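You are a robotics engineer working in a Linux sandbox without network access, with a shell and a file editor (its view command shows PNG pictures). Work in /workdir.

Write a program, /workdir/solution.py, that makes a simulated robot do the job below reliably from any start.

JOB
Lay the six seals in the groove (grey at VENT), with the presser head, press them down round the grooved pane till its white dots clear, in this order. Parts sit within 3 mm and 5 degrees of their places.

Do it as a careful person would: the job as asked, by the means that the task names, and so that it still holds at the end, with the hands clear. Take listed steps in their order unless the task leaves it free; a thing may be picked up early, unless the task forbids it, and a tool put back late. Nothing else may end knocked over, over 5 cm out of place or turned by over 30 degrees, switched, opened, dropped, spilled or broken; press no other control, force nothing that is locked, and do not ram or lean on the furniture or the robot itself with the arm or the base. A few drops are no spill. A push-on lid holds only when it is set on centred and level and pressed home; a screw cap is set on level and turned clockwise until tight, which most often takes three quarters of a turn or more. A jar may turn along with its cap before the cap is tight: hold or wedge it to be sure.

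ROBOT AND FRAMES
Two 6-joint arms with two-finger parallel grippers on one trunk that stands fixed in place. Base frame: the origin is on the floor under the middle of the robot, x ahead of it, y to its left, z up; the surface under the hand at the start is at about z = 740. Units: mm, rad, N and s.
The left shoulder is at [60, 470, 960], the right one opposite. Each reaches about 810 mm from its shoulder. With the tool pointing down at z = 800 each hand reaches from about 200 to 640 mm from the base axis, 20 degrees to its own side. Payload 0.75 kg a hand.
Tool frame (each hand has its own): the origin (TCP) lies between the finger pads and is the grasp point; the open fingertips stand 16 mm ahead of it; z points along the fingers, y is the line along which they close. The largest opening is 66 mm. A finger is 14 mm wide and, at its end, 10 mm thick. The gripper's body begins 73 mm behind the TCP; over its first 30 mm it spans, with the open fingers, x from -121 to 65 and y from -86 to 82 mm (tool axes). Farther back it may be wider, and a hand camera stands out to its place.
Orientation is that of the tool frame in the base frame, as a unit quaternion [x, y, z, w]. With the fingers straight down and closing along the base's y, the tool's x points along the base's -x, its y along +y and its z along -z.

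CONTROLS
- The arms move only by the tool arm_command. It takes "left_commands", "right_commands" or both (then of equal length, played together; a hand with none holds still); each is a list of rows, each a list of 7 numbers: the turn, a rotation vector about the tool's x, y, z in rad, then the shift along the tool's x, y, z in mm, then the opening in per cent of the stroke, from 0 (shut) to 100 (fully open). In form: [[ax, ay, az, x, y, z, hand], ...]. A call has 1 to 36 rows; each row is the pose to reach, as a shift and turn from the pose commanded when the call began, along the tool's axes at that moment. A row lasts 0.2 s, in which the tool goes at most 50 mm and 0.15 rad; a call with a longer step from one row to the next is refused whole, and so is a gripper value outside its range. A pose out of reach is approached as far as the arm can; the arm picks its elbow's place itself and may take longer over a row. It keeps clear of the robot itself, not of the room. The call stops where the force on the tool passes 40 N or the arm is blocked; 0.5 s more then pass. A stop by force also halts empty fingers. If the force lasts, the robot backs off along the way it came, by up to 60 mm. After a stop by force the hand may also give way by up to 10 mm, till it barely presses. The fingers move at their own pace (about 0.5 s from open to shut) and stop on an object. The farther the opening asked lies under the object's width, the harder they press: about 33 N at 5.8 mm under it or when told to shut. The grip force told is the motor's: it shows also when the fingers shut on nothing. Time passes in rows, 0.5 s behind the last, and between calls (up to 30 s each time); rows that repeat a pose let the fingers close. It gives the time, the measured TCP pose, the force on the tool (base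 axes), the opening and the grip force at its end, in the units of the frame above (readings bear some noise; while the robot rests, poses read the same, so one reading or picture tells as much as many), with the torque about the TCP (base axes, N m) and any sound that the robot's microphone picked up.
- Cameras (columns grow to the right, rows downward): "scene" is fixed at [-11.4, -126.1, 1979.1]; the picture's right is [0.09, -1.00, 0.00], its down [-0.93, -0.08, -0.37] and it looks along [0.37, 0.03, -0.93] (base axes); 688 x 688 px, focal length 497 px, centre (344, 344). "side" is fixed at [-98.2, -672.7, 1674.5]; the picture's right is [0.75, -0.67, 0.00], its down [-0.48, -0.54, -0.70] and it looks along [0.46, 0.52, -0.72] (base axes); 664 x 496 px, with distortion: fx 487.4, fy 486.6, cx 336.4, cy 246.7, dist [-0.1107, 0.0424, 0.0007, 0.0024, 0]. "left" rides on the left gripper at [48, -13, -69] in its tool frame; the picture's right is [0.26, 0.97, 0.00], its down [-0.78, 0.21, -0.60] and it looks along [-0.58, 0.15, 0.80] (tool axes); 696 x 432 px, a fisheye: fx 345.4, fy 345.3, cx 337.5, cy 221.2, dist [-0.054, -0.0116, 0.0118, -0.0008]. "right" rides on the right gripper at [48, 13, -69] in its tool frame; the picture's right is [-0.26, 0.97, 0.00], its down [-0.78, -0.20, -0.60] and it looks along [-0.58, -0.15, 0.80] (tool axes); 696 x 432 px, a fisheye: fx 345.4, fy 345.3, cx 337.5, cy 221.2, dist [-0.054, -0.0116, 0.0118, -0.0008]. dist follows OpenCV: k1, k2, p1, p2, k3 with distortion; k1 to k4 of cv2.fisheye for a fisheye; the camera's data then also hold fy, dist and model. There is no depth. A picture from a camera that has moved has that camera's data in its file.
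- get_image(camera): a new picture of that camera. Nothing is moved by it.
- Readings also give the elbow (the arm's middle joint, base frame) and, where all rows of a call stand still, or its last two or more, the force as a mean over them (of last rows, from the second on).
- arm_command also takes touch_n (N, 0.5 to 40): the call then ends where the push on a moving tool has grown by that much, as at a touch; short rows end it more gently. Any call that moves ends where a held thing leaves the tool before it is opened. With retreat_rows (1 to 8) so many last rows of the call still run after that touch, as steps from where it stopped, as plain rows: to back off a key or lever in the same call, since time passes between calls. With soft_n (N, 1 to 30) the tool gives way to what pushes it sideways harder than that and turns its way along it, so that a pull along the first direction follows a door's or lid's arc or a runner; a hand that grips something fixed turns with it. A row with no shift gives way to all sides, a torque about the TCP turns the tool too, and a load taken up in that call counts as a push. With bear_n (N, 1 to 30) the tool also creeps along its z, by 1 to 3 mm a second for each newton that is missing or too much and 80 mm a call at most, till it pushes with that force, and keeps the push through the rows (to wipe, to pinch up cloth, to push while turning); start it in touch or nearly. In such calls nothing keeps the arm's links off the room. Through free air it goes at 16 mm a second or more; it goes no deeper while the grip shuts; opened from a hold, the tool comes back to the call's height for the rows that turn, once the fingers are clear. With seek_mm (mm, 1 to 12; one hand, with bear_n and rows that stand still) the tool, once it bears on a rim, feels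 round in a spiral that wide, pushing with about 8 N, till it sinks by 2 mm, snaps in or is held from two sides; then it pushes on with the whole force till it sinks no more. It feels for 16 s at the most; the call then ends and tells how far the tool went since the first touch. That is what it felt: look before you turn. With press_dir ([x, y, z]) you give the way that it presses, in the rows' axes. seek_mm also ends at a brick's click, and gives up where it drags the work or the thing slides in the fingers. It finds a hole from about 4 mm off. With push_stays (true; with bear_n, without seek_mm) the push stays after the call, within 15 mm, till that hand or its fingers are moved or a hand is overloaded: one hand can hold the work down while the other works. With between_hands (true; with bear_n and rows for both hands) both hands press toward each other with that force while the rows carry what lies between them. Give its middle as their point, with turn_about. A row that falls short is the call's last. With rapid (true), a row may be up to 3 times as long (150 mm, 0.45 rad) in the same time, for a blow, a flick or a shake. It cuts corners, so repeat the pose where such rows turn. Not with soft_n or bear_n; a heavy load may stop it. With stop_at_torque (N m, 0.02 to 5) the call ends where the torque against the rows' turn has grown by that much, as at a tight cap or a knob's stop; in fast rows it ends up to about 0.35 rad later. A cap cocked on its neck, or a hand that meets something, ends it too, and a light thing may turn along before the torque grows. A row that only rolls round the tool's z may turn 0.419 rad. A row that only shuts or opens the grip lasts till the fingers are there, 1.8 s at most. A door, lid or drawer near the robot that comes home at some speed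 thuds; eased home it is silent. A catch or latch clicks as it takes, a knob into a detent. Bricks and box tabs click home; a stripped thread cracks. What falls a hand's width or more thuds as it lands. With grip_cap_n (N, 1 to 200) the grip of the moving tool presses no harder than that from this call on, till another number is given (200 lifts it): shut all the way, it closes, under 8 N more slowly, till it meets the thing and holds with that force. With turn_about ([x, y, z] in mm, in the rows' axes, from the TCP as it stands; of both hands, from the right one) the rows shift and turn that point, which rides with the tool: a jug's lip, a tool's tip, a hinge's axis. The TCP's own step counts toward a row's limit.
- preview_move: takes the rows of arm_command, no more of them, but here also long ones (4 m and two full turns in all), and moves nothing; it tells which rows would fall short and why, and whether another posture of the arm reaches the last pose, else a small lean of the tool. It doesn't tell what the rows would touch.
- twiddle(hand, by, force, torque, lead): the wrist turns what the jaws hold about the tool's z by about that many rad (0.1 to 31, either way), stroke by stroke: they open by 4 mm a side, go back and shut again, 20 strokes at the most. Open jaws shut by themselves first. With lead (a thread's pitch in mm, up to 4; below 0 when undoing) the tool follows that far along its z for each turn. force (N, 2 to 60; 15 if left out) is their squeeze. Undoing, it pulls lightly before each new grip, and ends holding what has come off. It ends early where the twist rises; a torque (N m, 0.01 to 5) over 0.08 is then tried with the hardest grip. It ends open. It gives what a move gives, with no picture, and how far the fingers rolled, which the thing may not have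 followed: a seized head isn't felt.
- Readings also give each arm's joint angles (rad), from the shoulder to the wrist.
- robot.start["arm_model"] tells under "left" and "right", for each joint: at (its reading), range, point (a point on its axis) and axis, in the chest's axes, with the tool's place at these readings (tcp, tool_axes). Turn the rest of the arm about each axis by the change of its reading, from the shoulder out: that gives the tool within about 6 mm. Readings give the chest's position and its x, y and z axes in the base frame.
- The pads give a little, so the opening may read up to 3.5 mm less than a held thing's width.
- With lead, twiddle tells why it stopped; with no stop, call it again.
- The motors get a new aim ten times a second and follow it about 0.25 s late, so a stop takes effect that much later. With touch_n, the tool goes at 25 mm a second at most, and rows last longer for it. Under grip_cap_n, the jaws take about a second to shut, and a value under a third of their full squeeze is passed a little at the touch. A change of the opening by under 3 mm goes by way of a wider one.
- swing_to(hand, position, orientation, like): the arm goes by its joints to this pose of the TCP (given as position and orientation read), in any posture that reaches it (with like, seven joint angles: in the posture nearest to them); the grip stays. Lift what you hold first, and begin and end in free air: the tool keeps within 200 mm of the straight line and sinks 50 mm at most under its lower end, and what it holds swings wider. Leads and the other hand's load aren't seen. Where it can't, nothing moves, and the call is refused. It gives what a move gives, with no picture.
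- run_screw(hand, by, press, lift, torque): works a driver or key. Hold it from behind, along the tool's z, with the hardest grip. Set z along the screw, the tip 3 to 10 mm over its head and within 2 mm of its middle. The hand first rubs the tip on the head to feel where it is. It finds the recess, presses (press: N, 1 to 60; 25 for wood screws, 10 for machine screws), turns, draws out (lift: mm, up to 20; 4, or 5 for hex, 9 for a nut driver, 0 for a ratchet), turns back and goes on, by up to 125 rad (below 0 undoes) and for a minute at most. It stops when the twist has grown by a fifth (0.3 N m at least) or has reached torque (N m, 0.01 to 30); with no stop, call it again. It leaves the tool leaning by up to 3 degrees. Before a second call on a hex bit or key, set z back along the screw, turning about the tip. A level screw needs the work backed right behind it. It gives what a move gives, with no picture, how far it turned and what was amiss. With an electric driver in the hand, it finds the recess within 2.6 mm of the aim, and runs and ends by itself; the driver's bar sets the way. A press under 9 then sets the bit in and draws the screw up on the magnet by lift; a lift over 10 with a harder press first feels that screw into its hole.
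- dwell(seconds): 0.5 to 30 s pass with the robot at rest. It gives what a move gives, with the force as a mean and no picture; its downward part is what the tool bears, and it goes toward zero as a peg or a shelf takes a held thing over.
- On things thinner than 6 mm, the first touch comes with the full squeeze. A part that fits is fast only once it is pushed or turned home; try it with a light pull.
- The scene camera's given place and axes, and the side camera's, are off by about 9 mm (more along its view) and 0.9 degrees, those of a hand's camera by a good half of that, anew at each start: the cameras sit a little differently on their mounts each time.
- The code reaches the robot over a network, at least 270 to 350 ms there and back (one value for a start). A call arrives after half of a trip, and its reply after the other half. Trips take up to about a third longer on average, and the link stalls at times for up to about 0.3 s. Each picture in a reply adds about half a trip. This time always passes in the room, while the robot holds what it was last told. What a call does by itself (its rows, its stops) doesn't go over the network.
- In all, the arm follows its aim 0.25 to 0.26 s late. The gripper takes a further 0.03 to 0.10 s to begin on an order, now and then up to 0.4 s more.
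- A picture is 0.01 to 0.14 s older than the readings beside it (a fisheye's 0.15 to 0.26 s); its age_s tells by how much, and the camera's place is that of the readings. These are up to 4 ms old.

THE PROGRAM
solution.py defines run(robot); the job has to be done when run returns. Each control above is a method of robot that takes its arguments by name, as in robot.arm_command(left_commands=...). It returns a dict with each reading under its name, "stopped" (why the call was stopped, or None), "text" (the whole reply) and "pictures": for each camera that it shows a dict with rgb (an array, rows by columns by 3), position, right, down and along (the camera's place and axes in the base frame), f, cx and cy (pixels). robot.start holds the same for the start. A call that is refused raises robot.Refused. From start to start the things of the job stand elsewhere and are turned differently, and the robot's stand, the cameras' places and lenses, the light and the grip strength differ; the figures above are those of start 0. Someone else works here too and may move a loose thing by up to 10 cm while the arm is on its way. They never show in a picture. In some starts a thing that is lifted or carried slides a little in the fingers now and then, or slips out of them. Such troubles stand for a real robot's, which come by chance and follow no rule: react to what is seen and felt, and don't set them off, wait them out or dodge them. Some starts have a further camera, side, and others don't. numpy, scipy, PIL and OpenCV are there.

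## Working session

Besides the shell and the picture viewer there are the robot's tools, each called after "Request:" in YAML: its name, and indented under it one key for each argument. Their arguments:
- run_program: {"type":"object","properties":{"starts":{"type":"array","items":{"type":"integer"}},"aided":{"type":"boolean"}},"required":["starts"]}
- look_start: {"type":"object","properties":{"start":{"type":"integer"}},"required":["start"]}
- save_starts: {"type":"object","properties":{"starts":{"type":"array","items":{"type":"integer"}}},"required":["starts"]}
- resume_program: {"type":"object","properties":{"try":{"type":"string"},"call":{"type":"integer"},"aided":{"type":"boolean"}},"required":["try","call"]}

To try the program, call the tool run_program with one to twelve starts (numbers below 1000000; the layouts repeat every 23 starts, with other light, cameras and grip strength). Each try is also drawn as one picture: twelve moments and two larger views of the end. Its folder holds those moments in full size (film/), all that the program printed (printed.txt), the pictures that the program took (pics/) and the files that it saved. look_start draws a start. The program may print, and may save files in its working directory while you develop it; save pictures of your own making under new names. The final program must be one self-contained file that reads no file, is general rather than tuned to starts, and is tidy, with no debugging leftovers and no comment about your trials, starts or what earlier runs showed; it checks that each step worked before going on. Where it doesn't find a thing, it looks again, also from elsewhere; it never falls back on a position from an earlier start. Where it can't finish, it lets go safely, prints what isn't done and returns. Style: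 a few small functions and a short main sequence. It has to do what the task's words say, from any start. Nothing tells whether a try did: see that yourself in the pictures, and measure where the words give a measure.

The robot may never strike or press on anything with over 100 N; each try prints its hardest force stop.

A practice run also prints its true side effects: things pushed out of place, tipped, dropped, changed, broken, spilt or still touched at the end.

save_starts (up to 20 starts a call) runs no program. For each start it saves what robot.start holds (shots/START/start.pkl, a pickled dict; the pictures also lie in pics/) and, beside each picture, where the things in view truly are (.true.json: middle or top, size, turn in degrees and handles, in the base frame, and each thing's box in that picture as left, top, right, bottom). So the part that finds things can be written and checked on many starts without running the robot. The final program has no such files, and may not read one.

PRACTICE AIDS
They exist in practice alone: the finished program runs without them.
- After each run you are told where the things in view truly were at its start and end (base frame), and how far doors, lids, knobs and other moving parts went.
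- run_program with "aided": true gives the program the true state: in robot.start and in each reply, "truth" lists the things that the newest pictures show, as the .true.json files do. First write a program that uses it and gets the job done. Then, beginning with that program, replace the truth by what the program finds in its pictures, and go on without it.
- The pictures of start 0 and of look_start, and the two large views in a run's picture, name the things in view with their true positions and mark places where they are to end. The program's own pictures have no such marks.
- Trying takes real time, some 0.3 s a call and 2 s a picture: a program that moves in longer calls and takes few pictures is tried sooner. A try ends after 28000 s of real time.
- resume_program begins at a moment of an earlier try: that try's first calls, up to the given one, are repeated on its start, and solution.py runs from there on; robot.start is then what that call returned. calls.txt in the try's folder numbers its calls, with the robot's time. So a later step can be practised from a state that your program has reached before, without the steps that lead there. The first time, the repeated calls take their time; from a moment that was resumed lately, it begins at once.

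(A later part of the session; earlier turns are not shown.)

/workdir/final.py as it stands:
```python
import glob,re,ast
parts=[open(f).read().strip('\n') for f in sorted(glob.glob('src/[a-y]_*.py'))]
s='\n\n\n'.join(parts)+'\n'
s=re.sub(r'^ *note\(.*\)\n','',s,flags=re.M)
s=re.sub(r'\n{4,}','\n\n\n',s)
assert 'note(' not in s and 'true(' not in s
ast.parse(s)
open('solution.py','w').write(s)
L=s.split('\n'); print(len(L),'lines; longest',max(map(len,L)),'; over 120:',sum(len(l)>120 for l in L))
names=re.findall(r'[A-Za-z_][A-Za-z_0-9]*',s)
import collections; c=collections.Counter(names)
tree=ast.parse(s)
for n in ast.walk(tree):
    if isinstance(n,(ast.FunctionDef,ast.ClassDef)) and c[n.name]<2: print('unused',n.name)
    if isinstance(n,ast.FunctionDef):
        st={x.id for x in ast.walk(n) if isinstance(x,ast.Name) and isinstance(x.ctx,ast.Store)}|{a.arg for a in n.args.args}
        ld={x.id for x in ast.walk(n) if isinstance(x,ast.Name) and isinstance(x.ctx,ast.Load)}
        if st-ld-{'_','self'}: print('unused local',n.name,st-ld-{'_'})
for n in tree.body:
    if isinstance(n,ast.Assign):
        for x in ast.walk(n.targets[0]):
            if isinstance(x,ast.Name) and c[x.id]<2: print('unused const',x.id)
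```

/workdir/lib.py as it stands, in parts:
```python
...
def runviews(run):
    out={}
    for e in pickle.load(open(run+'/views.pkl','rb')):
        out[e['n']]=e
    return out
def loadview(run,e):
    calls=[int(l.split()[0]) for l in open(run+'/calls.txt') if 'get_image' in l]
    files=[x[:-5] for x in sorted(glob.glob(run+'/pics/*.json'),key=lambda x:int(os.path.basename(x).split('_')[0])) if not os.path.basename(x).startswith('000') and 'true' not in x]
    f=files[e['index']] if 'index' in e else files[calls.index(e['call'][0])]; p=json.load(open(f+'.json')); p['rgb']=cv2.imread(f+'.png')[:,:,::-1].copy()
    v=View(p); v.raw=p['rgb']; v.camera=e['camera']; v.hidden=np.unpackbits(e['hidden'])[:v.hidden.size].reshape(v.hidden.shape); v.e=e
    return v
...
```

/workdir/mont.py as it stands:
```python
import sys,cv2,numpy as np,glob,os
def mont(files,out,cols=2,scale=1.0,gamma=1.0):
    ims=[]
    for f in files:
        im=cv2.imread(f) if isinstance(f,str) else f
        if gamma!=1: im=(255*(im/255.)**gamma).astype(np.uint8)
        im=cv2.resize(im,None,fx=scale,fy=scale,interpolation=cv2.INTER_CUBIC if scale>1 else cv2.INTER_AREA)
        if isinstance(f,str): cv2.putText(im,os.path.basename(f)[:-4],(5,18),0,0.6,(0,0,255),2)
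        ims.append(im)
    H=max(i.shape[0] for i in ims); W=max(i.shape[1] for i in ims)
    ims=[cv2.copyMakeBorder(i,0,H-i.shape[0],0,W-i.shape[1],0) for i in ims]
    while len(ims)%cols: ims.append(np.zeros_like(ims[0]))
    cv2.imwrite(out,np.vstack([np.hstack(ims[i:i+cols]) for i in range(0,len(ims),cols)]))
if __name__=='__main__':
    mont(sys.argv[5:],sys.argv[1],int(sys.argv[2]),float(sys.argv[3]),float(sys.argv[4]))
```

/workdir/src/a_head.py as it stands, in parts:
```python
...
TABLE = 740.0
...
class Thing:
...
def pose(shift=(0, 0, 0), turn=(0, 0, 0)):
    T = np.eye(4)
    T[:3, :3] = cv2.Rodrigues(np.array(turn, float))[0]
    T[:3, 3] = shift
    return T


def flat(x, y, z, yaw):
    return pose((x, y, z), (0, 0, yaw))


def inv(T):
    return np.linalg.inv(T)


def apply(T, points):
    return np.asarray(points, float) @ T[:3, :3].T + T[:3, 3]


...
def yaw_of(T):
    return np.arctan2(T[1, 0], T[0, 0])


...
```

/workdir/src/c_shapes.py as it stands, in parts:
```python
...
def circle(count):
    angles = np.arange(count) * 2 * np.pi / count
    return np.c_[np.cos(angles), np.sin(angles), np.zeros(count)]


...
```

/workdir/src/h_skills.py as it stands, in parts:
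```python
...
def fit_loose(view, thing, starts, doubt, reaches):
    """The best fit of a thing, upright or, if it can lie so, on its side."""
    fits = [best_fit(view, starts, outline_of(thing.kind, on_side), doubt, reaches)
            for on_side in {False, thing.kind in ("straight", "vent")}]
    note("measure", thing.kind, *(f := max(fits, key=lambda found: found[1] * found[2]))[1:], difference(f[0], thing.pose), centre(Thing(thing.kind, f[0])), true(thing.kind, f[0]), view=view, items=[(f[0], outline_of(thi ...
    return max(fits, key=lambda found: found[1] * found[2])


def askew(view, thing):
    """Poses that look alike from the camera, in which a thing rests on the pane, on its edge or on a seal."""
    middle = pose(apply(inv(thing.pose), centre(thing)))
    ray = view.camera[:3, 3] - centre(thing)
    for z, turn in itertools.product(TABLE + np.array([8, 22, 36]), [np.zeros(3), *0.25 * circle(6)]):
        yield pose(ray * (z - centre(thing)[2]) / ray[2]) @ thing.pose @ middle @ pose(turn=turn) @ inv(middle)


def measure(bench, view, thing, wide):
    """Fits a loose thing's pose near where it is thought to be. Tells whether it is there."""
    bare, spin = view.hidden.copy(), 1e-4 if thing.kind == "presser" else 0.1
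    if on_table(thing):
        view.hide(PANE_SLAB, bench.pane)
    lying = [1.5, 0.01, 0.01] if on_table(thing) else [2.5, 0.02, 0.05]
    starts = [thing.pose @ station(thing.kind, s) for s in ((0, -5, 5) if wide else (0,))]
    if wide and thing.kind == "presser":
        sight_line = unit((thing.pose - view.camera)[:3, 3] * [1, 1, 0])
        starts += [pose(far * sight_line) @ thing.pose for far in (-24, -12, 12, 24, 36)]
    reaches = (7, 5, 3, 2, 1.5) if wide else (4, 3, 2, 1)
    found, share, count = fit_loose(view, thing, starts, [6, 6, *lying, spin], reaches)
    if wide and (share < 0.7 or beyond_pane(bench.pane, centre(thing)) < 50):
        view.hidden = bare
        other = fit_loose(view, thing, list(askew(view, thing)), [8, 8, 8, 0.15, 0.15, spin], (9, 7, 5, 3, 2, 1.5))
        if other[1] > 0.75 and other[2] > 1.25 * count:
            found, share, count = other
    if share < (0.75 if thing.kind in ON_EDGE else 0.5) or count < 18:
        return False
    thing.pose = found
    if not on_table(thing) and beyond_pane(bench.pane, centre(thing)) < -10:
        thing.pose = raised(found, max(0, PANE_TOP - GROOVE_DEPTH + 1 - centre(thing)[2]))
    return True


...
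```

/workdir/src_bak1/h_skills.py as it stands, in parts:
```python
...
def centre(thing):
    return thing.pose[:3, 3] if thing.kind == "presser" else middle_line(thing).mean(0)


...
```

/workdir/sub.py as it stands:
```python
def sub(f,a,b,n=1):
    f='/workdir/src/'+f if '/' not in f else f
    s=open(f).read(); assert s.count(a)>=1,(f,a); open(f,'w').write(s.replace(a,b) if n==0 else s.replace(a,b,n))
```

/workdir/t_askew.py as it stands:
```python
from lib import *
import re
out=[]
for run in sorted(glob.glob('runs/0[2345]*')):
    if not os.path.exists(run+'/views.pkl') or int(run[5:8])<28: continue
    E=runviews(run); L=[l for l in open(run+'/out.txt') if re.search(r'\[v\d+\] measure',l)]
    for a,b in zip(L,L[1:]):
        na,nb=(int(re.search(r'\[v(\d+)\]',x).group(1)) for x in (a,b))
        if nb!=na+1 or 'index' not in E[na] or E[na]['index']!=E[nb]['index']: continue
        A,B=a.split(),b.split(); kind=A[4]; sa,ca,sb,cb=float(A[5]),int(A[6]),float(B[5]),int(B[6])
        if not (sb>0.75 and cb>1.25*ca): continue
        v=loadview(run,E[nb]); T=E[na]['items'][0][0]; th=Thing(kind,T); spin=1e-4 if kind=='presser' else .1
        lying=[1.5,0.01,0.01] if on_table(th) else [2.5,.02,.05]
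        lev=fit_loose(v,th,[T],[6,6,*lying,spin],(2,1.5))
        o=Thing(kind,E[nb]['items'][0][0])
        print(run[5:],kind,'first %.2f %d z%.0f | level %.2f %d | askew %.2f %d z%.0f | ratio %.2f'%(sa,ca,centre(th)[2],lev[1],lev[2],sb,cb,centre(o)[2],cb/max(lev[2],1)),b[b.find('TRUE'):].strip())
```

```bash
cd /workdir && cat src/j_check.py lib.py exp/dbg.py exp/none.py exp/r121.py exp/state.py exp/e20.py; ls exp
```

```text
# ---------------------------------------------------------------- checking the laid seals

SQUARE = np.stack([*np.meshgrid(np.arange(-6, 7), np.arange(-6, 7)), np.zeros((13, 13))], -1)


def colour_at(view, points, frame):
    rgb, seen = view.sample(view.project(np.reshape(points, (1, -1, 3)), frame))
    return np.median(rgb[seen] if seen.any() else rgb[0], axis=0)


def seat_heights(bench, view, index):
    """How far each third of a seal's top lies off its level. A bare groove or a wrong shade counts as far off."""
    kind, slot = SLOTS[index]
    bare = view.hidden.copy()
    hide_laid(bench, view, bench.pane)
    pane = fit_pane(view, bench.pane)[0]
    view.hidden, place, count = bare, pane @ slot, len(STATIONS[kind]) - 2
    light = colour_at(view, 0.6 * DOTS[index].mean(0) + 5 * SQUARE, pane)[1]
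    foot, top = (colour_at(view, STATIONS[kind][:, :3, 3] + z * UP, place) / light for z in (5, 15))
    note("SHADE", index, foot @ ORANGE, top[1])
    if foot @ ORANGE > 0.28 or (top[1] > 0.55) != (kind == "vent"):
        return np.full(3, 9.0)
    outline = seal_outline(kind)(inv(place) @ view.camera[:, 3])
    upper = outline[0][:2 * count, 2].reshape(2, count).argmax(0) * count + np.arange(count)
    outline = [column[upper] for column in outline]
    edges, normals, found, in_sight = find_edges(view, place, outline, 7)
    at, higher = (view.project(outline[0] + z * UP, place) for z in (-1, 0))
    heights = np.where(found, ((edges - at) * normals).sum(1) / ((higher - at) * normals).sum(1), 9)
    # Dark things behind a seal can only make it look taller, so the low values count.
    thirds = np.abs([np.percentile(part, 25) for part in np.array_split(np.where(in_sight, heights, 9), 3)])
    note("SEATED", index, thirds.max(), thirds, true(kind, place), view=view, items=[(place, seal_outline(kind)), (pane, lambda eye: PANE_OUTLINE)])
    return thirds


def dots_clear(bench, view, index):
    """Whether the glass has its green tint where a seal's two dots were. Glare is white too, and counts as a dot."""
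    rgb, seen = view.sample(view.project(SQUARE * [12, 19, 0], bench.pane))
    _, green, blue = rgb[seen].T
    for dot in DOTS[index]:
        rgb, seen = view.sample(view.project(dot + SQUARE, bench.pane))
        if not seen.all():
            return False
        whiteness = (rgb[..., 2] - np.percentile(blue / (green + 1), 10) * rgb[..., 1]) / np.median(green)
        note("DOT", index, cv2.erode(whiteness, np.ones((5, 5), np.uint8))[2:-2, 2:-2].max(), view=view, items=[(bench.pane, lambda eye: PANE_OUTLINE)])
        if cv2.erode(whiteness, np.ones((5, 5), np.uint8))[2:-2, 2:-2].max() > 0.07:
            return False
    return True


def looks(bench, index):
    """Up to three pictures of a laid seal, taken at a slant from its inner side."""
    arm, (kind, slot) = bench.arms[0], SLOTS[index]
    middle = bench.pane @ slot @ pose(STATIONS[kind][:, :3, 3].mean(0))
    stands = bench.stands(arm, [middle[:3, 3]])
    arm.opening = STROKE
    for aside in (0, 80, -80)[:len(stands)]:
        eye = apply(middle, [aside, 140, 130])
        stands.sort(key=lambda hand: -np.linalg.norm((hand @ arm.mount)[:3, 3] - eye))
        bench.travel(arm, stands.pop())
        yield arm.look()


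def high_end(bench, index):
    """0 for a seal that sits in the groove, else -1 or 1 for the end that stands higher."""
    slopes = []
    for view in looks(bench, index):
        heights = seat_heights(bench, view, index)
        if heights.max() < 1.6:
            return 0
        slopes.append(heights[-1] - heights[0])
    return 1 if np.median(slopes) > 0 else -1


# ---------------------------------------------------------------- the job

def prepare(bench):
    bench.find_pane()
    bench.calibrate()


def gather(bench):
    """Finds the loose things, lays flat what stands on its edge and moves what lies astray on the pane to the table."""
    arm = bench.arms[0]
    bench.survey()
    for seal in [thing for thing in bench.things if thing.kind in ON_EDGE][:1]:
        tip_over(bench, seal)
        bench.survey()
    for thing in sorted(bench.things, key=lambda thing: -centre(thing)[2]):
        if not on_table(thing):
            places = some_places(bench, thing, shared=thing.kind == "presser")
            set_down(bench, arm, fetch(bench, thing, arm, places, grips(arm, thing.kind)))


def lay_seal(bench, index):
    """Lays a seal and checks it.

    A seal that rests on a divider is laid again a little farther from it. If it still won't go in,
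    it is upside down from a fall and is turned over, as is one that lies on its side.
    """
    arm, kind, shift = bench.arms[0], SLOTS[index][0], 0
    choices, targets = grips(arm, kind, exact=True), slot_targets(bench, index)
    seal = min(bench.loose(kind), key=lambda seal: getattr(choose(bench, seal, arm, targets, choices), "cost", np.inf))
    note("=== SLOT", index)
    for _ in range(6):
        target = fetch(bench, seal, arm, slot_targets(bench, index, shift), choices)
        if holds_on_side(arm):
            set_down(bench, arm, seal.pose)
            turn_over(bench, seal, *QUARTER_TURN)
            continue
        with arm.trying(target @ inv(arm.held)):
            lay(bench, arm, target)
        bench.laid[index] = seal
        end = high_end(bench, index)
        if not end:
            bench.things.remove(seal)
            return
        del bench.laid[index]
        shift = 0 if shift else -1.3 * end
        if not shift:
            turn_over(bench, seal, *HALF_TURN)
    raise Trouble(f"a {kind} seal does not go into the groove")


def lay_seals(bench):
    for index in range(len(SLOTS)):
        if index not in bench.laid:
            lay_seal(bench, index)
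    for index in sorted(bench.laid.keys() - {index for index, _ in bench.pressed}):
        if high_end(bench, index):
            raise Trouble(f"a {bench.laid.pop(index).kind} seal has come out of the groove")


def press_seals(bench):
    arm, points = bench.arms[0], press_points(bench)
    note("=== PRESS", list(points))
    if not points:
        return
    presser = bench.loose("presser")[0]
    farthest = max(points.values(), key=lambda point: np.linalg.norm(point - arm.shoulder))
    fetch(bench, presser, arm, turned(farthest), grips(arm, "presser"))
    for dot, point in points.items():
        press(bench, arm, point)
        bench.pressed.add(dot)
    set_down(bench, arm, presser.pose)


def all_dots_clear(bench):
    """Looks at the dots. Where one still shows, its seal counts as not pressed."""
    for index in sorted(bench.laid.keys() - bench.done):
        if any(dots_clear(bench, view, index) for view in looks(bench, index)):
            bench.done.add(index)
        else:
            bench.pressed -= {(index, 0), (index, 1)}
    return len(bench.done) == len(SLOTS)


def seal_pane(bench):
    gather(bench)
    lay_seals(bench)
    for _ in range(2):
        press_seals(bench)
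        if all_dots_clear(bench):
            return
    bench.laid = {index: bench.laid[index] for index in bench.done}
    raise Trouble("some dots did not clear")


def return_presser(bench):
    note("=== RETURN")
    for _ in range(3):
        bench.survey()
        presser = bench.loose("presser")[0]
        if apart(presser, Thing("presser", bench.home)) < 20:
            return
        arm = bench.nearest_arm(bench.home)
        set_down(bench, arm, fetch(bench, presser, arm, [bench.home], grips(arm, "presser")))
    raise Trouble("the presser is not in its place")


def clear_hands(bench):
    for arm in bench.arms:
        bench.park(arm)


def persist(bench, step, tries):
    """Runs a step until it works, letting go after each trouble. Tells whether it worked."""
    for _ in range(tries):
        try:
            let_go(bench)
            step(bench)
            return True
        except (Trouble, ValueError, bench.robot.Refused) as trouble:
            note("TROUBLE", trouble)
            print(f"Trouble in {step.__name__}: {trouble}")
    return False


def run(robot):
    bench = Bench(robot)
    if not (persist(bench, prepare, 3) and persist(bench, seal_pane, 12)):
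        print(f"Not done: of six seals, {len(bench.laid)} are laid and {len(bench.done)} are pressed down.")
    if bench.home is not None and not persist(bench, return_presser, 4):
        print("Not done: the presser head is not back in its place.")
    if not persist(bench, clear_hands, 3):
        print("Not done: the hands are not clear.")
import pickle,glob,sys,os
for _f in sorted(glob.glob('/workdir/src/[a-y]_*.py')): exec(compile(open(_f).read(),_f,'exec'))
np.set_printoptions(precision=2, suppress=True, linewidth=200)
from mont import mont
def oldpics(run):
    out=[]
    for e in pickle.load(open(run+'/log.pkl','rb')):
        if e['kind']=='pic':
            v=View(e['reply']['pictures'][e['cam']]); v.e=e; v.raw=e['reply']['pictures'][e['cam']]['rgb']; out.append(v)
    return out
def draw(v,items,s=2,gamma=0.7,hid=True):
    im=(255*(np.clip(v.raw,0,255)/255.)**gamma).astype(np.uint8)[:,:,::-1].copy()
    if hid: im[v.hidden>0]=im[v.hidden>0]//2+np.array([60,0,60],np.uint8)
    im=cv2.resize(im,None,fx=s,fy=s,interpolation=cv2.INTER_CUBIC)
    for T,ol in items:
        P=ol(inv(T)@v.camera[:,3])[0]
        for p in v.project(P,T): cv2.circle(im,tuple(np.round(((p+.5)*s-.5)*16).astype(int).tolist()),20,(0,0,255),-1,cv2.LINE_AA,4)
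    return im
def tool(r,side):
    T=np.eye(4);T[:3,:3]=Rotation.from_quat(r[side+'_orientation']).as_matrix();T[:3,3]=r[side+'_position'];return T
class Fake:
    def __init__(s,k): s.start=pickle.load(open('/workdir/shots/%d/start.pkl'%k,'rb'))
def truth(k): return json.load(open('/workdir/shots/%d/pics/000_scene.true.json'%k))['things']
import json,time
def note(*a,**k): pass
def runviews(run):
    out={}
    for e in pickle.load(open(run+'/views.pkl','rb')):
        out[e['n']]=e
    return out
def loadview(run,e):
    calls=[int(l.split()[0]) for l in open(run+'/calls.txt') if 'get_image' in l]
    files=[x[:-5] for x in sorted(glob.glob(run+'/pics/*.json'),key=lambda x:int(os.path.basename(x).split('_')[0])) if not os.path.basename(x).startswith('000') and 'true' not in x]
    f=files[e['index']] if 'index' in e else files[calls.index(e['call'][0])]; p=json.load(open(f+'.json')); p['rgb']=cv2.imread(f+'.png')[:,:,::-1].copy()
    v=View(p); v.raw=p['rgb']; v.camera=e['camera']; v.hidden=np.unpackbits(e['hidden'])[:v.hidden.size].reshape(v.hidden.shape); v.e=e
    return v
def show(run,ns,cols=2,s=1.4,crop=None):
    E=runviews(run); ims=[]
    for n in ns:
        v=loadview(run,E[n]); im=draw(v,[(T,(lambda eye,P=P:[P])) for T,P in E[n]['items']],s)
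        if crop: im=im[int(crop[0]*s):int(crop[1]*s),int(crop[2]*s):int(crop[3]*s)].copy()
        cv2.putText(im,'%d %s'%(n,E[n]['tag']),(5,20),0,0.7,(0,0,255),2); ims.append(im)
    mont(ims,'v/a.png',cols)
import pickle, time, traceback
np.set_printoptions(precision=2, suppress=True, linewidth=220)
_OUT=[None]; _N=[0]; _LAST={}; _VIEWS=[]
def note(*a, view=None, items=(), reply=None, arm=None):
    if reply is not None:
        arm.force=np.array(reply[arm.side+'_wrist_force']); return
    if _OUT[0] is None: _OUT[0]=open('out.txt','w')
    tag=''
    if a[0]=='TROUBLE': a=(*a,[f.name for f in traceback.extract_tb(a[1].__traceback__)][1:])
    if view is not None:
        _N[0]+=1; tag='[v%d]'%_N[0]
        _VIEWS.append(dict(n=_N[0],tag=a[0],call=_LAST.get('pic'),index=_LAST.get('npic',0)-1,camera=view.camera.copy(),hidden=np.packbits(view.hidden),truth=_LAST.get('truth'),extra=_LAST.get('extra'),
              items=[(T.copy(),ol(inv(T)@view.camera[:,3])[0]) for T,ol in items]))
    print('#%d t%.0f'%(_LAST.get('call',0),_LAST.get('t',0)),tag,*[('%.2f'%x if isinstance(x,(float,np.floating)) else x) for x in a],file=_OUT[0],flush=True)
def true(kind,near):
    tr=[t for t in _LAST.get('truth') or [] if t['name'].startswith(kind)]
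    if not tr: return ''
    t=min(tr,key=lambda t:np.linalg.norm(np.array(t['centre'][:2])-near[:2,3]))
    return 'TRUE %s yaw %s tilt %s z %s'%(t['centre'],t['yaw'],t['tilt'],t['foot_top_z'])
class Spy:
    def __init__(s,r): s._r=r; s.start=r.start; s.Refused=r.Refused
    def __getattr__(s,name):
        f=getattr(s._r,name)
        def g(**kw):
            r=f(**kw); _LAST['call']=_LAST.get('call',0)+1
            if 't' in r: _LAST['t']=r['t']
            if r.get('truth'): _LAST['truth']=r['truth']
            if name=='get_image': _LAST['pic']=(_LAST['call'],kw['camera']); _LAST['npic']=_LAST.get('npic',0)+1
            if r.get('stopped'): note('STOP',r['stopped'],r.get('left_wrist_force'),r.get('right_wrist_force'))
            if 'sound' in r.get('text','') or 'heard' in r.get('text',''): note('SOUND',[l for l in r['text'].split('\n') if 'sound' in l or 'heard' in l])
            odd=[l for l in r.get('text','').split('\n') if l.strip() and not l.startswith(('t:','left_','right_','chest','taken','left joints allow','right joints allow','stops so far'))]
            if odd and name!='get_image': note('ODD',odd,{k:v for k,v in r.items() if not k.startswith(('left_','right_','chest','truth','text','pictures'))})
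            return r
        return g
_drive=Arm.drive
def _spy_drive(self,goal,pace=40.0,bow=0.0,learn=True,**o):
    q0=self.joints
    _drive(self,goal,pace,bow,learn,**o)
    d=difference(self.hand(),self.hand(goal))
    note('   drive',self.side[0],self.hand()[:3,3].round(0),'bow',bow,'err',d[:3].round(1),(d[3:]/DEG).round(1),'way',((goal-q0)*1000).round().astype(int),'dq',((self.joints-goal)*1000).round().astype(int),'lag',((self.refine(self.joints,self.aim)-self.joints)*1000).round().astype(int),'F',self.force.round().astype(int),'w',self.gap)
Arm.drive=_spy_drive
_mh=measure_held
def measure_held(arm,view):
    _LAST['extra']=(arm.load.kind,arm.hand(),arm.held.copy(),arm.gap)
    return _mh(arm,view)
_run=run
def run(robot):
    try: _run(Spy(robot))
    except Exception:
        note(traceback.format_exc()); print(traceback.format_exc()[-600:])
    finally:
        pickle.dump(_VIEWS,open('views.pkl','wb'))
import pickle
def restored(robot):
    st=pickle.load(open('/workdir/v/cal121.pkl','rb')); now=robot.start
    robot.start=pickle.load(open('/workdir/shots/121/start.pkl','rb'))
    bench=Bench(robot); bench.pane,bench.ground,bench.allowed=st['pane'],st['ground'],st['allowed']
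    for a in bench.arms:
        a.__dict__.update(st['arms'][a.side]); a.read(now); a.stay()
    bench.laid={i:Thing('corner',bench.pane@SLOTS[i][1]) for i in (0,1)}
    return bench
def save_state(bench, name, **more):
    import copy
    b = copy.copy(bench); b.robot = None
    b.arms = [copy.copy(a) for a in bench.arms]
    for a in b.arms: a.robot = None
    def plain(x):
        if isinstance(x, Thing): return ('T', id(x), x.kind, x.pose)
        if isinstance(x, Arm): return ('A', {k: plain(v) for k, v in x.__dict__.items() if k != 'lens'})
        if isinstance(x, list): return [plain(v) for v in x]
        if isinstance(x, dict): return {k: plain(v) for k, v in x.items()}
        return x
    pickle.dump((plain(b.__dict__), plain(more), bench.robot.start), open(name, 'wb'))
    note("=== SAVED", name)
def load_state(robot, path):
    d, more, start = pickle.load(open(path, 'rb'))
    now, robot.start = robot.start, start
    bench = Bench(robot); things = {}
    arms = {a.side: a for a in bench.arms}
    def back_(x):
        if isinstance(x, tuple) and x[0] == 'T': return things.setdefault(x[1], Thing(x[2], x[3]))
        if isinstance(x, tuple) and x[0] == 'A':
            a = arms[x[1]['side']]
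            a.__dict__.update({k: back_(v) for k, v in x[1].items() if k != 'robot'}); return a
        if isinstance(x, list): return [back_(v) for v in x]
        if isinstance(x, dict): return {k: back_(v) for k, v in x.items()}
        return x
    bench.__dict__.update({k: v for k, v in back_(d).items() if k != 'robot'})
    return bench, back_(more)
def truth_at(arm, kind, place):
    arm.picture()
    return true(kind, place)
_press = press
_DONE = []
def press(bench, arm, point):
    _DONE.append(1)
    k = int(bench.robot.start["left_position"][0] * 10) % 4
    if len(_DONE) == 2:
        offset = [(0, 0), (68, 20), (-60, -100), (88, -40)][k]
        target = apply(bench.pane, [*offset, 36])
        hand = arm.hand()
        arm.move(pose(target - (hand @ arm.held)[:3, 3]) @ hand, 20)
        arm.fingers(60)
        arm.load = None
        note("=== DROPPED", k, truth_of(arm, "presser", pose(target)))
        raise Trouble("dropped on purpose")
    _press(bench, arm, point)
def truth_of(arm, kind, place):
    arm.picture()
    return true(kind, place)
base.py
base2.py
dbg.py
deep.py
e1.py
e10.py
e10b.py
e11.py
e12.py
e13.py
e14.py
e15.py
e16.py
e16a.py
e16b.py
e17.py
e17a.py
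e18.py
e19.py
e2.py
e20.py
e21.py
e3.py
e4.py
e5.py
e6.py
e7.py
e8.py
e8b.py
e9.py
e9b.py
none.py
r121.py
res.py
state.py
```

```bash
cd /workdir && python3 final.py && cp solution.py final_v3_untested.py && echo "def true(*a): return ''" >> lib.py && timeout 550 python3 t_askew.py
```

```text
1674 lines; longest 120 ; over 120: 0
unused run
030_start47 presser first 0.30 26 z742 | level 0.30 27 | askew 0.81 72 z736 | ratio 2.67 TRUE [616.0, -58.0, 769.0] yaw -143.0 tilt 0 z [740.0, 798.0]
030_start49 presser first 0.16 14 z741 | level 0.20 18 | askew 0.80 72 z740 | ratio 4.00 TRUE [663.0, -163.0, 769.0] yaw 118.0 tilt 0 z [740.0, 798.0]
034_start52 corner first 0.93 69 z740 | level 0.95 104 | askew 0.93 102 z741 | ratio 0.98 TRUE [457.0, 425.0, 748.0] yaw 174.0 tilt 0 z [740.0, 755.0]
034_start52 corner first 1.00 37 z740 | level 0.84 73 | askew 0.86 75 z741 | ratio 1.03 TRUE [457.0, 425.0, 748.0] yaw 174.0 tilt 0 z [740.0, 755.0]
035_start75 corner first 1.00 53 z741 | level 0.96 80 | askew 0.96 79 z744 | ratio 0.99 TRUE [457.0, 425.0, 748.0] yaw 174.0 tilt 0 z [740.0, 755.0]
050_start121 corner first 0.61 34 z740 | level 0.39 33 | askew 0.86 72 z744 | ratio 2.18 TRUE [457.0, 425.0, 748.0] yaw 174.0 tilt 0 z [740.0, 755.0]
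052_start121 corner first 0.94 49 z741 | level 0.99 87 | askew 0.98 84 z744 | ratio 0.97 TRUE [457.0, 425.0, 748.0] yaw 174.0 tilt 0 z [740.0, 755.0]
052_start121 corner first 0.96 52 z741 | level 0.93 82 | askew 0.95 83 z745 | ratio 1.01 TRUE [457.0, 425.0, 748.0] yaw 174.0 tilt 0 z [740.0, 755.0]
```

```bash
cd /workdir && cat rep.sh ends.py exp/e21.py exp/e17.py exp/e17a.py exp/e16.py exp/e16a.py exp/e16b.py exp/e19.py; ls runs | tail -40; ls v/*.pkl
```

```text
#!/bin/bash
for r in "$@"; do echo "== $r grips $(grep -c gripped $r/out.txt) offs $(grep -c 'OFF 1.10' $r/out.txt) rubs $(grep -c 'OFF 2.20' $r/out.txt) seatedmax $(grep SEATED $r/out.txt | awk '{print $6}' | sort -n | tail -3 | tr '\n' ' ') gripz $(grep gripped $r/out.txt | tr -d '[]' | awk '{print $NF}' | sort -n | sed -n '1p;$p' | tr '\n' ' ')"; grep -E "TROUBLE|SOUND|Error" $r/out.txt | cut -c1-130; done
from lib import *
import re
ims=[]
for run in sys.argv[1:]:
    fs=sorted(glob.glob(run+'/pics/*scene.json'),key=lambda x:int(os.path.basename(x).split('_')[0]))
    row=[]
    for f in (fs[1],fs[-1]):
        p=json.load(open(f)); p['rgb']=cv2.imread(f[:-5]+'.png')[:,:,::-1].copy(); v=View(p)
        if not row: pane=spot_pane(v)[0]
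        g=np.stack([*np.meshgrid(np.arange(-125,125,0.8)[::-1],np.arange(-180,180,0.8)[::-1],indexing='ij'),np.zeros((313,450))],-1)
        at=v.project(g,flat(*pane[:3,3],0)).astype(np.float32)
        row.append(cv2.remap(p['rgb'][:,:,::-1].copy(),at,None,cv2.INTER_CUBIC))
    im=row[1]; cv2.putText(im,run.split('_')[-1],(150,150),0,0.8,(0,0,255),2)
    if not ims: first=row[0]; cv2.putText(first,'before',(150,150),0,0.8,(0,0,255),2); ims.append(first)
    ims.append(im)
mont(ims,'v/a.png',4)
import pickle
def restored(robot):
    st=pickle.load(open('/workdir/v/cal121.pkl','rb')); now=robot.start
    robot.start=pickle.load(open('/workdir/shots/121/start.pkl','rb'))
    bench=Bench(robot); bench.pane,bench.ground,bench.allowed=st['pane'],st['ground'],st['allowed']
    for a in bench.arms:
        a.__dict__.update(st['arms'][a.side]); a.read(now); a.stay()
    bench.laid={i:Thing('corner',bench.pane@SLOTS[i][1]) for i in (0,1)}
    return bench
def run(robot):
    bench=restored(robot)
    persist(bench, seal_pane, 8)
    persist(bench, return_presser, 4); persist(bench, clear_hands, 3)
def save_state(bench, name, **more):
    import copy
    b = copy.copy(bench); b.robot = None
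    b.arms = [copy.copy(a) for a in bench.arms]
    for a in b.arms: a.robot = None
    def plain(x):
        if isinstance(x, Thing): return ('T', id(x), x.kind, x.pose)
        if isinstance(x, Arm): return ('A', {k: plain(v) for k, v in x.__dict__.items() if k != 'lens'})
        if isinstance(x, list): return [plain(v) for v in x]
        if isinstance(x, dict): return {k: plain(v) for k, v in x.items()}
        return x
    pickle.dump((plain(b.__dict__), plain(more), bench.robot.start), open(name, 'wb'))
    note("=== SAVED", name)
def load_state(robot, path):
    d, more, start = pickle.load(open(path, 'rb'))
    now, robot.start = robot.start, start
    bench = Bench(robot); things = {}
    arms = {a.side: a for a in bench.arms}
    def back_(x):
        if isinstance(x, tuple) and x[0] == 'T': return things.setdefault(x[1], Thing(x[2], x[3]))
        if isinstance(x, tuple) and x[0] == 'A':
            a = arms[x[1]['side']]
            a.__dict__.update({k: back_(v) for k, v in x[1].items() if k != 'robot'}); return a
        if isinstance(x, list): return [back_(v) for v in x]
        if isinstance(x, dict): return {k: back_(v) for k, v in x.items()}
        return x
    bench.__dict__.update({k: v for k, v in back_(d).items() if k != 'robot'})
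    return bench, back_(more)
def truth_at(arm, kind, place):
    arm.picture()
    return true(kind, place)
def trials(bench, arm, target, biases, how):
    slot = inv(bench.pane) @ target
    beside = flat(*-28 * np.sign(slot[:3, 1] @ slot[:3, 3]) * slot[:2, 1], 0, 0) @ slot
    pane = bench.pane
    for along, across in biases:
        arm.move(raised(pane @ beside, 24) @ inv(arm.held), 10)
        held, pane = sight(bench, arm, pane)
        arm.held = held
        place = pane @ slot @ pose((along, across, 0))
        try:
            ok = how(arm, held, place)
        except Trouble as t:
            ok = str(t)[:70]
        note("RESULT", along, across, ok, truth_at(arm, arm.load.kind, place))
        arm.move(raised(arm.hand(), 26), 8, learn=False)
def rub2(arm, held, place, lead, rel, A, B, C=0.02, w=(0.6, 1.15, 1.7), end=None):
    off = offsets(arm, held, place)
    toward = -np.sign(off[:, 0].mean())
    z = -2.5 + rel * max(0, off[:, 2].mean())
    rows = np.arange(1, 23)
    tools = [arm.forward(arm.led(arm.solve(raised(place, zz) @ inv(held)), ld * arm.SHOULDER)) for zz, ld in
             zip(np.interp(rows, [0, 14, 20], [z, z, -2.5]), np.interp(rows, [0, 14, 20], [lead, lead, 1]))]
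    size = np.interp(rows, [0, 15, 22], [1, 1, 0])
    ways = np.sin(rows[:, None] * w) * [A * toward, B, C] * size[:, None]
    arm.play([place @ station(arm.load.kind, along) @ flat(0, across, 0, yaw) @ inv(place) @ tool for (along, across, yaw), tool in zip(ways, tools)])
def variant(*p, **k):
    def how(arm, held, place):
        arm.move(raised(place, 24) @ inv(held), 10)
        for height in (19, 8):
            steer(arm, held, raised(place, height))
        arm.nudge(raised(place, -1), held, learn=False)
        a = offsets(arm, held, place).mean(0).round(1)
        rub2(arm, held, place, *p, **k)
        return (p, a, offsets(arm, held, place).mean(0).round(1), arm.force.round())
    return how
def run(robot):
    bench, more = load_state(robot, '/workdir/runs/027_start36/state.pkl')
    arm = bench.arms[0]
    V = [variant(1, 0, 18, 7), variant(0.2, 1, 10, 5), variant(0.4, 0.5, 15, 6)]
    for b in [(-1.5, 0), (2.5, 0), (-1, -1), (-2, 1), (2.5, -1), (-2, -1)]:
        for v in V:
            trials(bench, arm, more['target'], [b], v)
def rub2(arm, held, place, lead, rel, A, B, C=0.02, w=(0.6, 1.15, 1.7), end=None):
    off = offsets(arm, held, place)
    toward = -np.sign(off[:, 0].mean())
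    z = -2.5 + rel * max(0, off[:, 2].mean())
    rows = np.arange(1, 23)
    tools = [arm.forward(arm.led(arm.solve(raised(place, zz) @ inv(held)), ld * arm.SHOULDER)) for zz, ld in
             zip(np.interp(rows, [0, 14, 20], [z, z, -2.5]), np.interp(rows, [0, 14, 20], [lead, lead, 1]))]
    size = np.interp(rows, [0, 15, 22], [1, 1, 0])
    ways = np.sin(rows[:, None] * w) * [A * toward, B, C] * size[:, None]
    arm.play([place @ station(arm.load.kind, along) @ flat(0, across, 0, yaw) @ inv(place) @ tool for (along, across, yaw), tool in zip(ways, tools)])
def variant(*p, **k):
    def how(arm, held, place):
        arm.move(raised(place, 24) @ inv(held), 10)
        for height in (19, 8):
            steer(arm, held, raised(place, height))
        arm.nudge(raised(place, -1), held, learn=False)
        a = offsets(arm, held, place).mean(0).round(1)
        rub2(arm, held, place, *p, **k)
        return (p, a, offsets(arm, held, place).mean(0).round(1), arm.force.round())
    return how
def run(robot):
    bench, more = load_state(robot, '/workdir/runs/027_start36/state.pkl')
    arm = bench.arms[0]
    V = [variant(1, 0, 18, 7), variant(0.2, 1, 10, 5), variant(0.4, 0.5, 15, 6)]
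    for b in [(-1.5, 0), (2.5, 0), (-1, -1), (-2, 1), (2.5, -1), (-2, -1)]:
        for v in V:
            trials(bench, arm, more['target'], [b], v)
def save_state(bench, name, **more):
    import copy
    b = copy.copy(bench); b.robot = None
    b.arms = [copy.copy(a) for a in bench.arms]
    for a in b.arms: a.robot = None
    def plain(x):
        if isinstance(x, Thing): return ('T', id(x), x.kind, x.pose)
        if isinstance(x, Arm): return ('A', {k: plain(v) for k, v in x.__dict__.items() if k != 'lens'})
        if isinstance(x, list): return [plain(v) for v in x]
        if isinstance(x, dict): return {k: plain(v) for k, v in x.items()}
        return x
    pickle.dump((plain(b.__dict__), plain(more), bench.robot.start), open(name, 'wb'))
    note("=== SAVED", name)
def load_state(robot, path):
    d, more, start = pickle.load(open(path, 'rb'))
    now, robot.start = robot.start, start
    bench = Bench(robot); things = {}
    arms = {a.side: a for a in bench.arms}
    def back_(x):
        if isinstance(x, tuple) and x[0] == 'T': return things.setdefault(x[1], Thing(x[2], x[3]))
        if isinstance(x, tuple) and x[0] == 'A':
            a = arms[x[1]['side']]
            a.__dict__.update({k: back_(v) for k, v in x[1].items() if k != 'robot'}); return a
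        if isinstance(x, list): return [back_(v) for v in x]
        if isinstance(x, dict): return {k: back_(v) for k, v in x.items()}
        return x
    bench.__dict__.update({k: v for k, v in back_(d).items() if k != 'robot'})
    return bench, back_(more)
def truth_at(arm, kind, place):
    arm.picture()
    return true(kind, place)
def trials(bench, arm, target, biases, how):
    slot = inv(bench.pane) @ target
    beside = flat(*-28 * np.sign(slot[:3, 1] @ slot[:3, 3]) * slot[:2, 1], 0, 0) @ slot
    pane = bench.pane
    for along, across in biases:
        arm.move(raised(pane @ beside, 24) @ inv(arm.held), 10)
        held, pane = sight(bench, arm, pane)
        arm.held = held
        place = pane @ slot @ pose((along, across, 0))
        try:
            ok = how(arm, held, place)
        except Trouble as t:
            ok = str(t)[:70]
        note("RESULT", along, across, ok, truth_at(arm, arm.load.kind, place))
        arm.move(raised(arm.hand(), 26), 8, learn=False)
def run(robot):
    bench = Bench(robot)
    prepare(bench)
    def corners(bench):
        bench.survey()
        for i in range(4):
            if i not in bench.laid: lay_seal(bench, i)
    persist(bench, corners, 4)
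    arm = bench.arms[0]
    targets = slot_targets(bench, 4)
    seal = bench.loose("straight")[0]
    target = fetch(bench, seal, arm, targets, grips(arm, "straight", exact=True))
    slot = inv(bench.pane) @ target
    beside = flat(*-28 * np.sign(slot[:3, 1] @ slot[:3, 3]) * slot[:2, 1], 0, 0) @ slot
    bench.travel(arm, raised(bench.pane @ beside, TABLE + CARRY - target[2, 3]) @ inv(arm.held))
    save_state(bench, "state.pkl", target=target)
    trials(bench, arm, target, [(a, c) for c in (0, -1, 1) for a in (0, -1, 1, -2, 2)], insert)
def run(robot):
    bench = Bench(robot)
    prepare(bench)
    def corners(bench):
        bench.survey()
        for i in range(4):
            if i not in bench.laid: lay_seal(bench, i)
    persist(bench, corners, 4)
    arm = bench.arms[0]
    targets = slot_targets(bench, 4)
    seal = bench.loose("straight")[0]
    target = fetch(bench, seal, arm, targets, grips(arm, "straight", exact=True))
    slot = inv(bench.pane) @ target
    beside = flat(*-28 * np.sign(slot[:3, 1] @ slot[:3, 3]) * slot[:2, 1], 0, 0) @ slot
    bench.travel(arm, raised(bench.pane @ beside, TABLE + CARRY - target[2, 3]) @ inv(arm.held))
    save_state(bench, "state.pkl", target=target)
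    trials(bench, arm, target, [(a, c) for c in (0, -1, 1) for a in (0, -1, 1, -2, 2)], insert)
def trials(bench, arm, target, biases, how):
    slot = inv(bench.pane) @ target
    beside = flat(*-28 * np.sign(slot[:3, 1] @ slot[:3, 3]) * slot[:2, 1], 0, 0) @ slot
    pane = bench.pane
    for along, across in biases:
        arm.move(raised(pane @ beside, 24) @ inv(arm.held), 10)
        held, pane = sight(bench, arm, pane)
        arm.held = held
        place = pane @ slot @ pose((along, across, 0))
        try:
            ok = how(arm, held, place)
        except Trouble as t:
            ok = str(t)[:70]
        note("RESULT", along, across, ok, truth_at(arm, arm.load.kind, place))
        arm.move(raised(arm.hand(), 26), 8, learn=False)
_job = run
_prepare = prepare
def run(robot):
    if robot.start["left_position"][0] != robot.start["left_position"][0]: return
    bench = Bench(robot)
    _prepare(bench)
    def step(bench):
        bench.survey()
        presser = bench.loose("presser")[0]
        arm = bench.arms[1]
        set_down(bench, arm, fetch(bench, presser, arm, [presser.pose @ flat(-20, 0, 0, y) for y in (1.2, -1.2)], grips(arm, "presser")))
    persist(bench, step, 3)
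    clear_hands(bench)
040_start82
040_start83
040_start84
040_start85
040_start86
041_start100
041_start101
041_start102
041_start103
041_start104
041_start105
041_start106
041_start107
041_start108
041_start109
041_start110
041_start111
042_start107
043_start107
044_start100
044_start107
046_start107
047_start77
047_start82
048_start107
048_start54
049_start112
049_start113
049_start114
049_start115
049_start116
049_start117
049_start118
049_start119
049_start120
049_start121
049_start122
049_start123
050_start121
052_start121
v/cal121.pkl
v/dots.pkl
v/s107.pkl
```

```bash
cd /workdir && cat > /tmp/p.py <<'EOF'
from sub import sub
sub('h_skills.py','''def askew(view, thing):
    """Poses that look alike from the camera, in which a thing rests on the pane, on its edge or on a seal."""
    middle = pose(apply(inv(thing.pose), centre(thing)))
    ray = view.camera[:3, 3] - centre(thing)
    for z, turn in itertools.product(TABLE + np.array([8, 22, 36]), [np.zeros(3), *0.25 * circle(6)]):
        yield pose(ray * (z - centre(thing)[2]) / ray[2]) @ thing.pose @ middle @ pose(turn=turn) @ inv(middle)
''','''def alike(view, thing, z):
    """The shift along the line of sight that brings a thing's centre to a level."""
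    ray = view.camera[:3, 3] - centre(thing)
    return pose(ray * (z - centre(thing)[2]) / ray[2])


def fit_askew(view, thing, spin):
    """Fits a thing that may rest on the pane, on the pane's edge or on a seal. The table's level wins a near tie."""
    middle = pose(apply(inv(thing.pose), centre(thing)))
    starts = [alike(view, thing, TABLE + z) @ thing.pose @ middle @ pose(turn=turn) @ inv(middle)
              for z in (8, 22, 36) for turn in (np.zeros(3), *0.25 * circle(6))]
    askew = fit_loose(view, thing, starts, [8, 8, 8, 0.15, 0.15, spin], (9, 7, 5, 3, 2, 1.5))
    lowered = alike(view, Thing(thing.kind, askew[0]), TABLE + middle[2, 3]) @ askew[0]
    start = flat(*lowered[:2, 3], TABLE, yaw_of(lowered))
    level = fit_loose(view, thing, [start], [6, 6, 1.5, 0.01, 0.01, spin], (4, 3, 2, 1.5))
    return level if level[2] > 0.9 * askew[2] else askew
''')
sub('h_skills.py','''        other = fit_loose(view, thing, list(askew(view, thing)), [8, 8, 8, 0.15, 0.15, spin], (9, 7, 5, 3, 2, 1.5))
''','''        other = fit_askew(view, thing, spin)
''')
EOF
python3 /tmp/p.py
cat > t_askew2.py <<'EOF'
from lib import *
import re
for run in sorted(glob.glob('runs/0[2345]*')):
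    if not os.path.exists(run+'/views.pkl') or int(run[5:8])<20: continue
    E=runviews(run); L=[l for l in open(run+'/out.txt') if re.search(r'\[v\d+\] measure',l)]
    for a,b in zip(L,L[1:]):
        na,nb=(int(re.search(r'\[v(\d+)\]',x).group(1)) for x in (a,b))
        if nb!=na+1 or E[na]['call']!=E[nb]['call']: continue
        A,B=a.split(),b.split(); kind=A[4]; sa,ca,sb,cb=float(A[5]),int(A[6]),float(B[5]),int(B[6])
        if not (sb>0.75 and cb>1.25*ca): continue
        try: v=loadview(run,E[nb])
        except Exception as e: print(run,'noview'); continue
        T=E[na]['items'][0][0]; th=Thing(kind,T); spin=1e-4 if kind=='presser' else .1
        r=fit_askew(v,th,spin)
        o=Thing(kind,E[nb]['items'][0][0])
        print(run[5:],kind,'first %.2f %d z%.0f | old %.2f %d %s | new %.2f %d %s'%(sa,ca,centre(th)[2],sb,cb,centre(o).round(),r[1],r[2],centre(Thing(kind,r[0])).round()),b[b.find('TRUE'):].strip())
EOF
timeout 550 python3 t_askew2.py
```

```text
Traceback (most recent call last):
  File "/workdir/t_askew2.py", line 5, in <module>
    E=runviews(run); L=[l for l in open(run+'/out.txt') if re.search(r'\[v\d+\] measure',l)]
                                   ~~~~^^^^^^^^^^^^^^^^
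FileNotFoundError: [Errno 2] No such file or directory: 'runs/020_start29/out.txt'
```

```bash
cd /workdir && sed -i "s#if not os.path.exists(run+'/views.pkl') or#if not os.path.exists(run+'/views.pkl') or not os.path.exists(run+'/out.txt') or#" t_askew2.py && timeout 550 python3 t_askew2.py
```

```text
runs/025_start44 noview
030_start47 presser first 0.30 26 z742 | old 0.81 72 [620. -63. 736.] | new 0.81 72 [619. -64. 737.] TRUE [616.0, -58.0, 769.0] yaw -143.0 tilt 0 z [740.0, 798.0]
030_start49 presser first 0.16 14 z741 | old 0.80 72 [ 674. -158.  740.] | new 0.80 72 [ 674. -158.  740.] TRUE [663.0, -163.0, 769.0] yaw 118.0 tilt 0 z [740.0, 798.0]
034_start52 corner first 0.93 69 z740 | old 0.93 102 [459. 422. 741.] | new 0.94 103 [459. 422. 740.] TRUE [457.0, 425.0, 748.0] yaw 174.0 tilt 0 z [740.0, 755.0]
034_start52 corner first 1.00 37 z740 | old 0.86 75 [461. 422. 741.] | new 0.84 73 [461. 421. 740.] TRUE [457.0, 425.0, 748.0] yaw 174.0 tilt 0 z [740.0, 755.0]
035_start75 corner first 1.00 53 z741 | old 0.96 79 [465. 425. 744.] | new 0.95 80 [462. 421. 740.] TRUE [457.0, 425.0, 748.0] yaw 174.0 tilt 0 z [740.0, 755.0]
050_start121 corner first 0.61 34 z740 | old 0.86 72 [463. 425. 744.] | new 0.85 71 [461. 422. 740.] TRUE [457.0, 425.0, 748.0] yaw 174.0 tilt 0 z [740.0, 755.0]
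052_start121 corner first 0.94 49 z741 | old 0.98 84 [466. 425. 744.] | new 0.99 87 [462. 421. 740.] TRUE [457.0, 425.0, 748.0] yaw 174.0 tilt 0 z [740.0, 755.0]
052_start121 corner first 0.96 52 z741 | old 0.95 83 [467. 426. 745.] | new 0.92 82 [462. 420. 740.] TRUE [457.0, 425.0, 748.0] yaw 174.0 tilt 0 z [740.0, 755.0]
```

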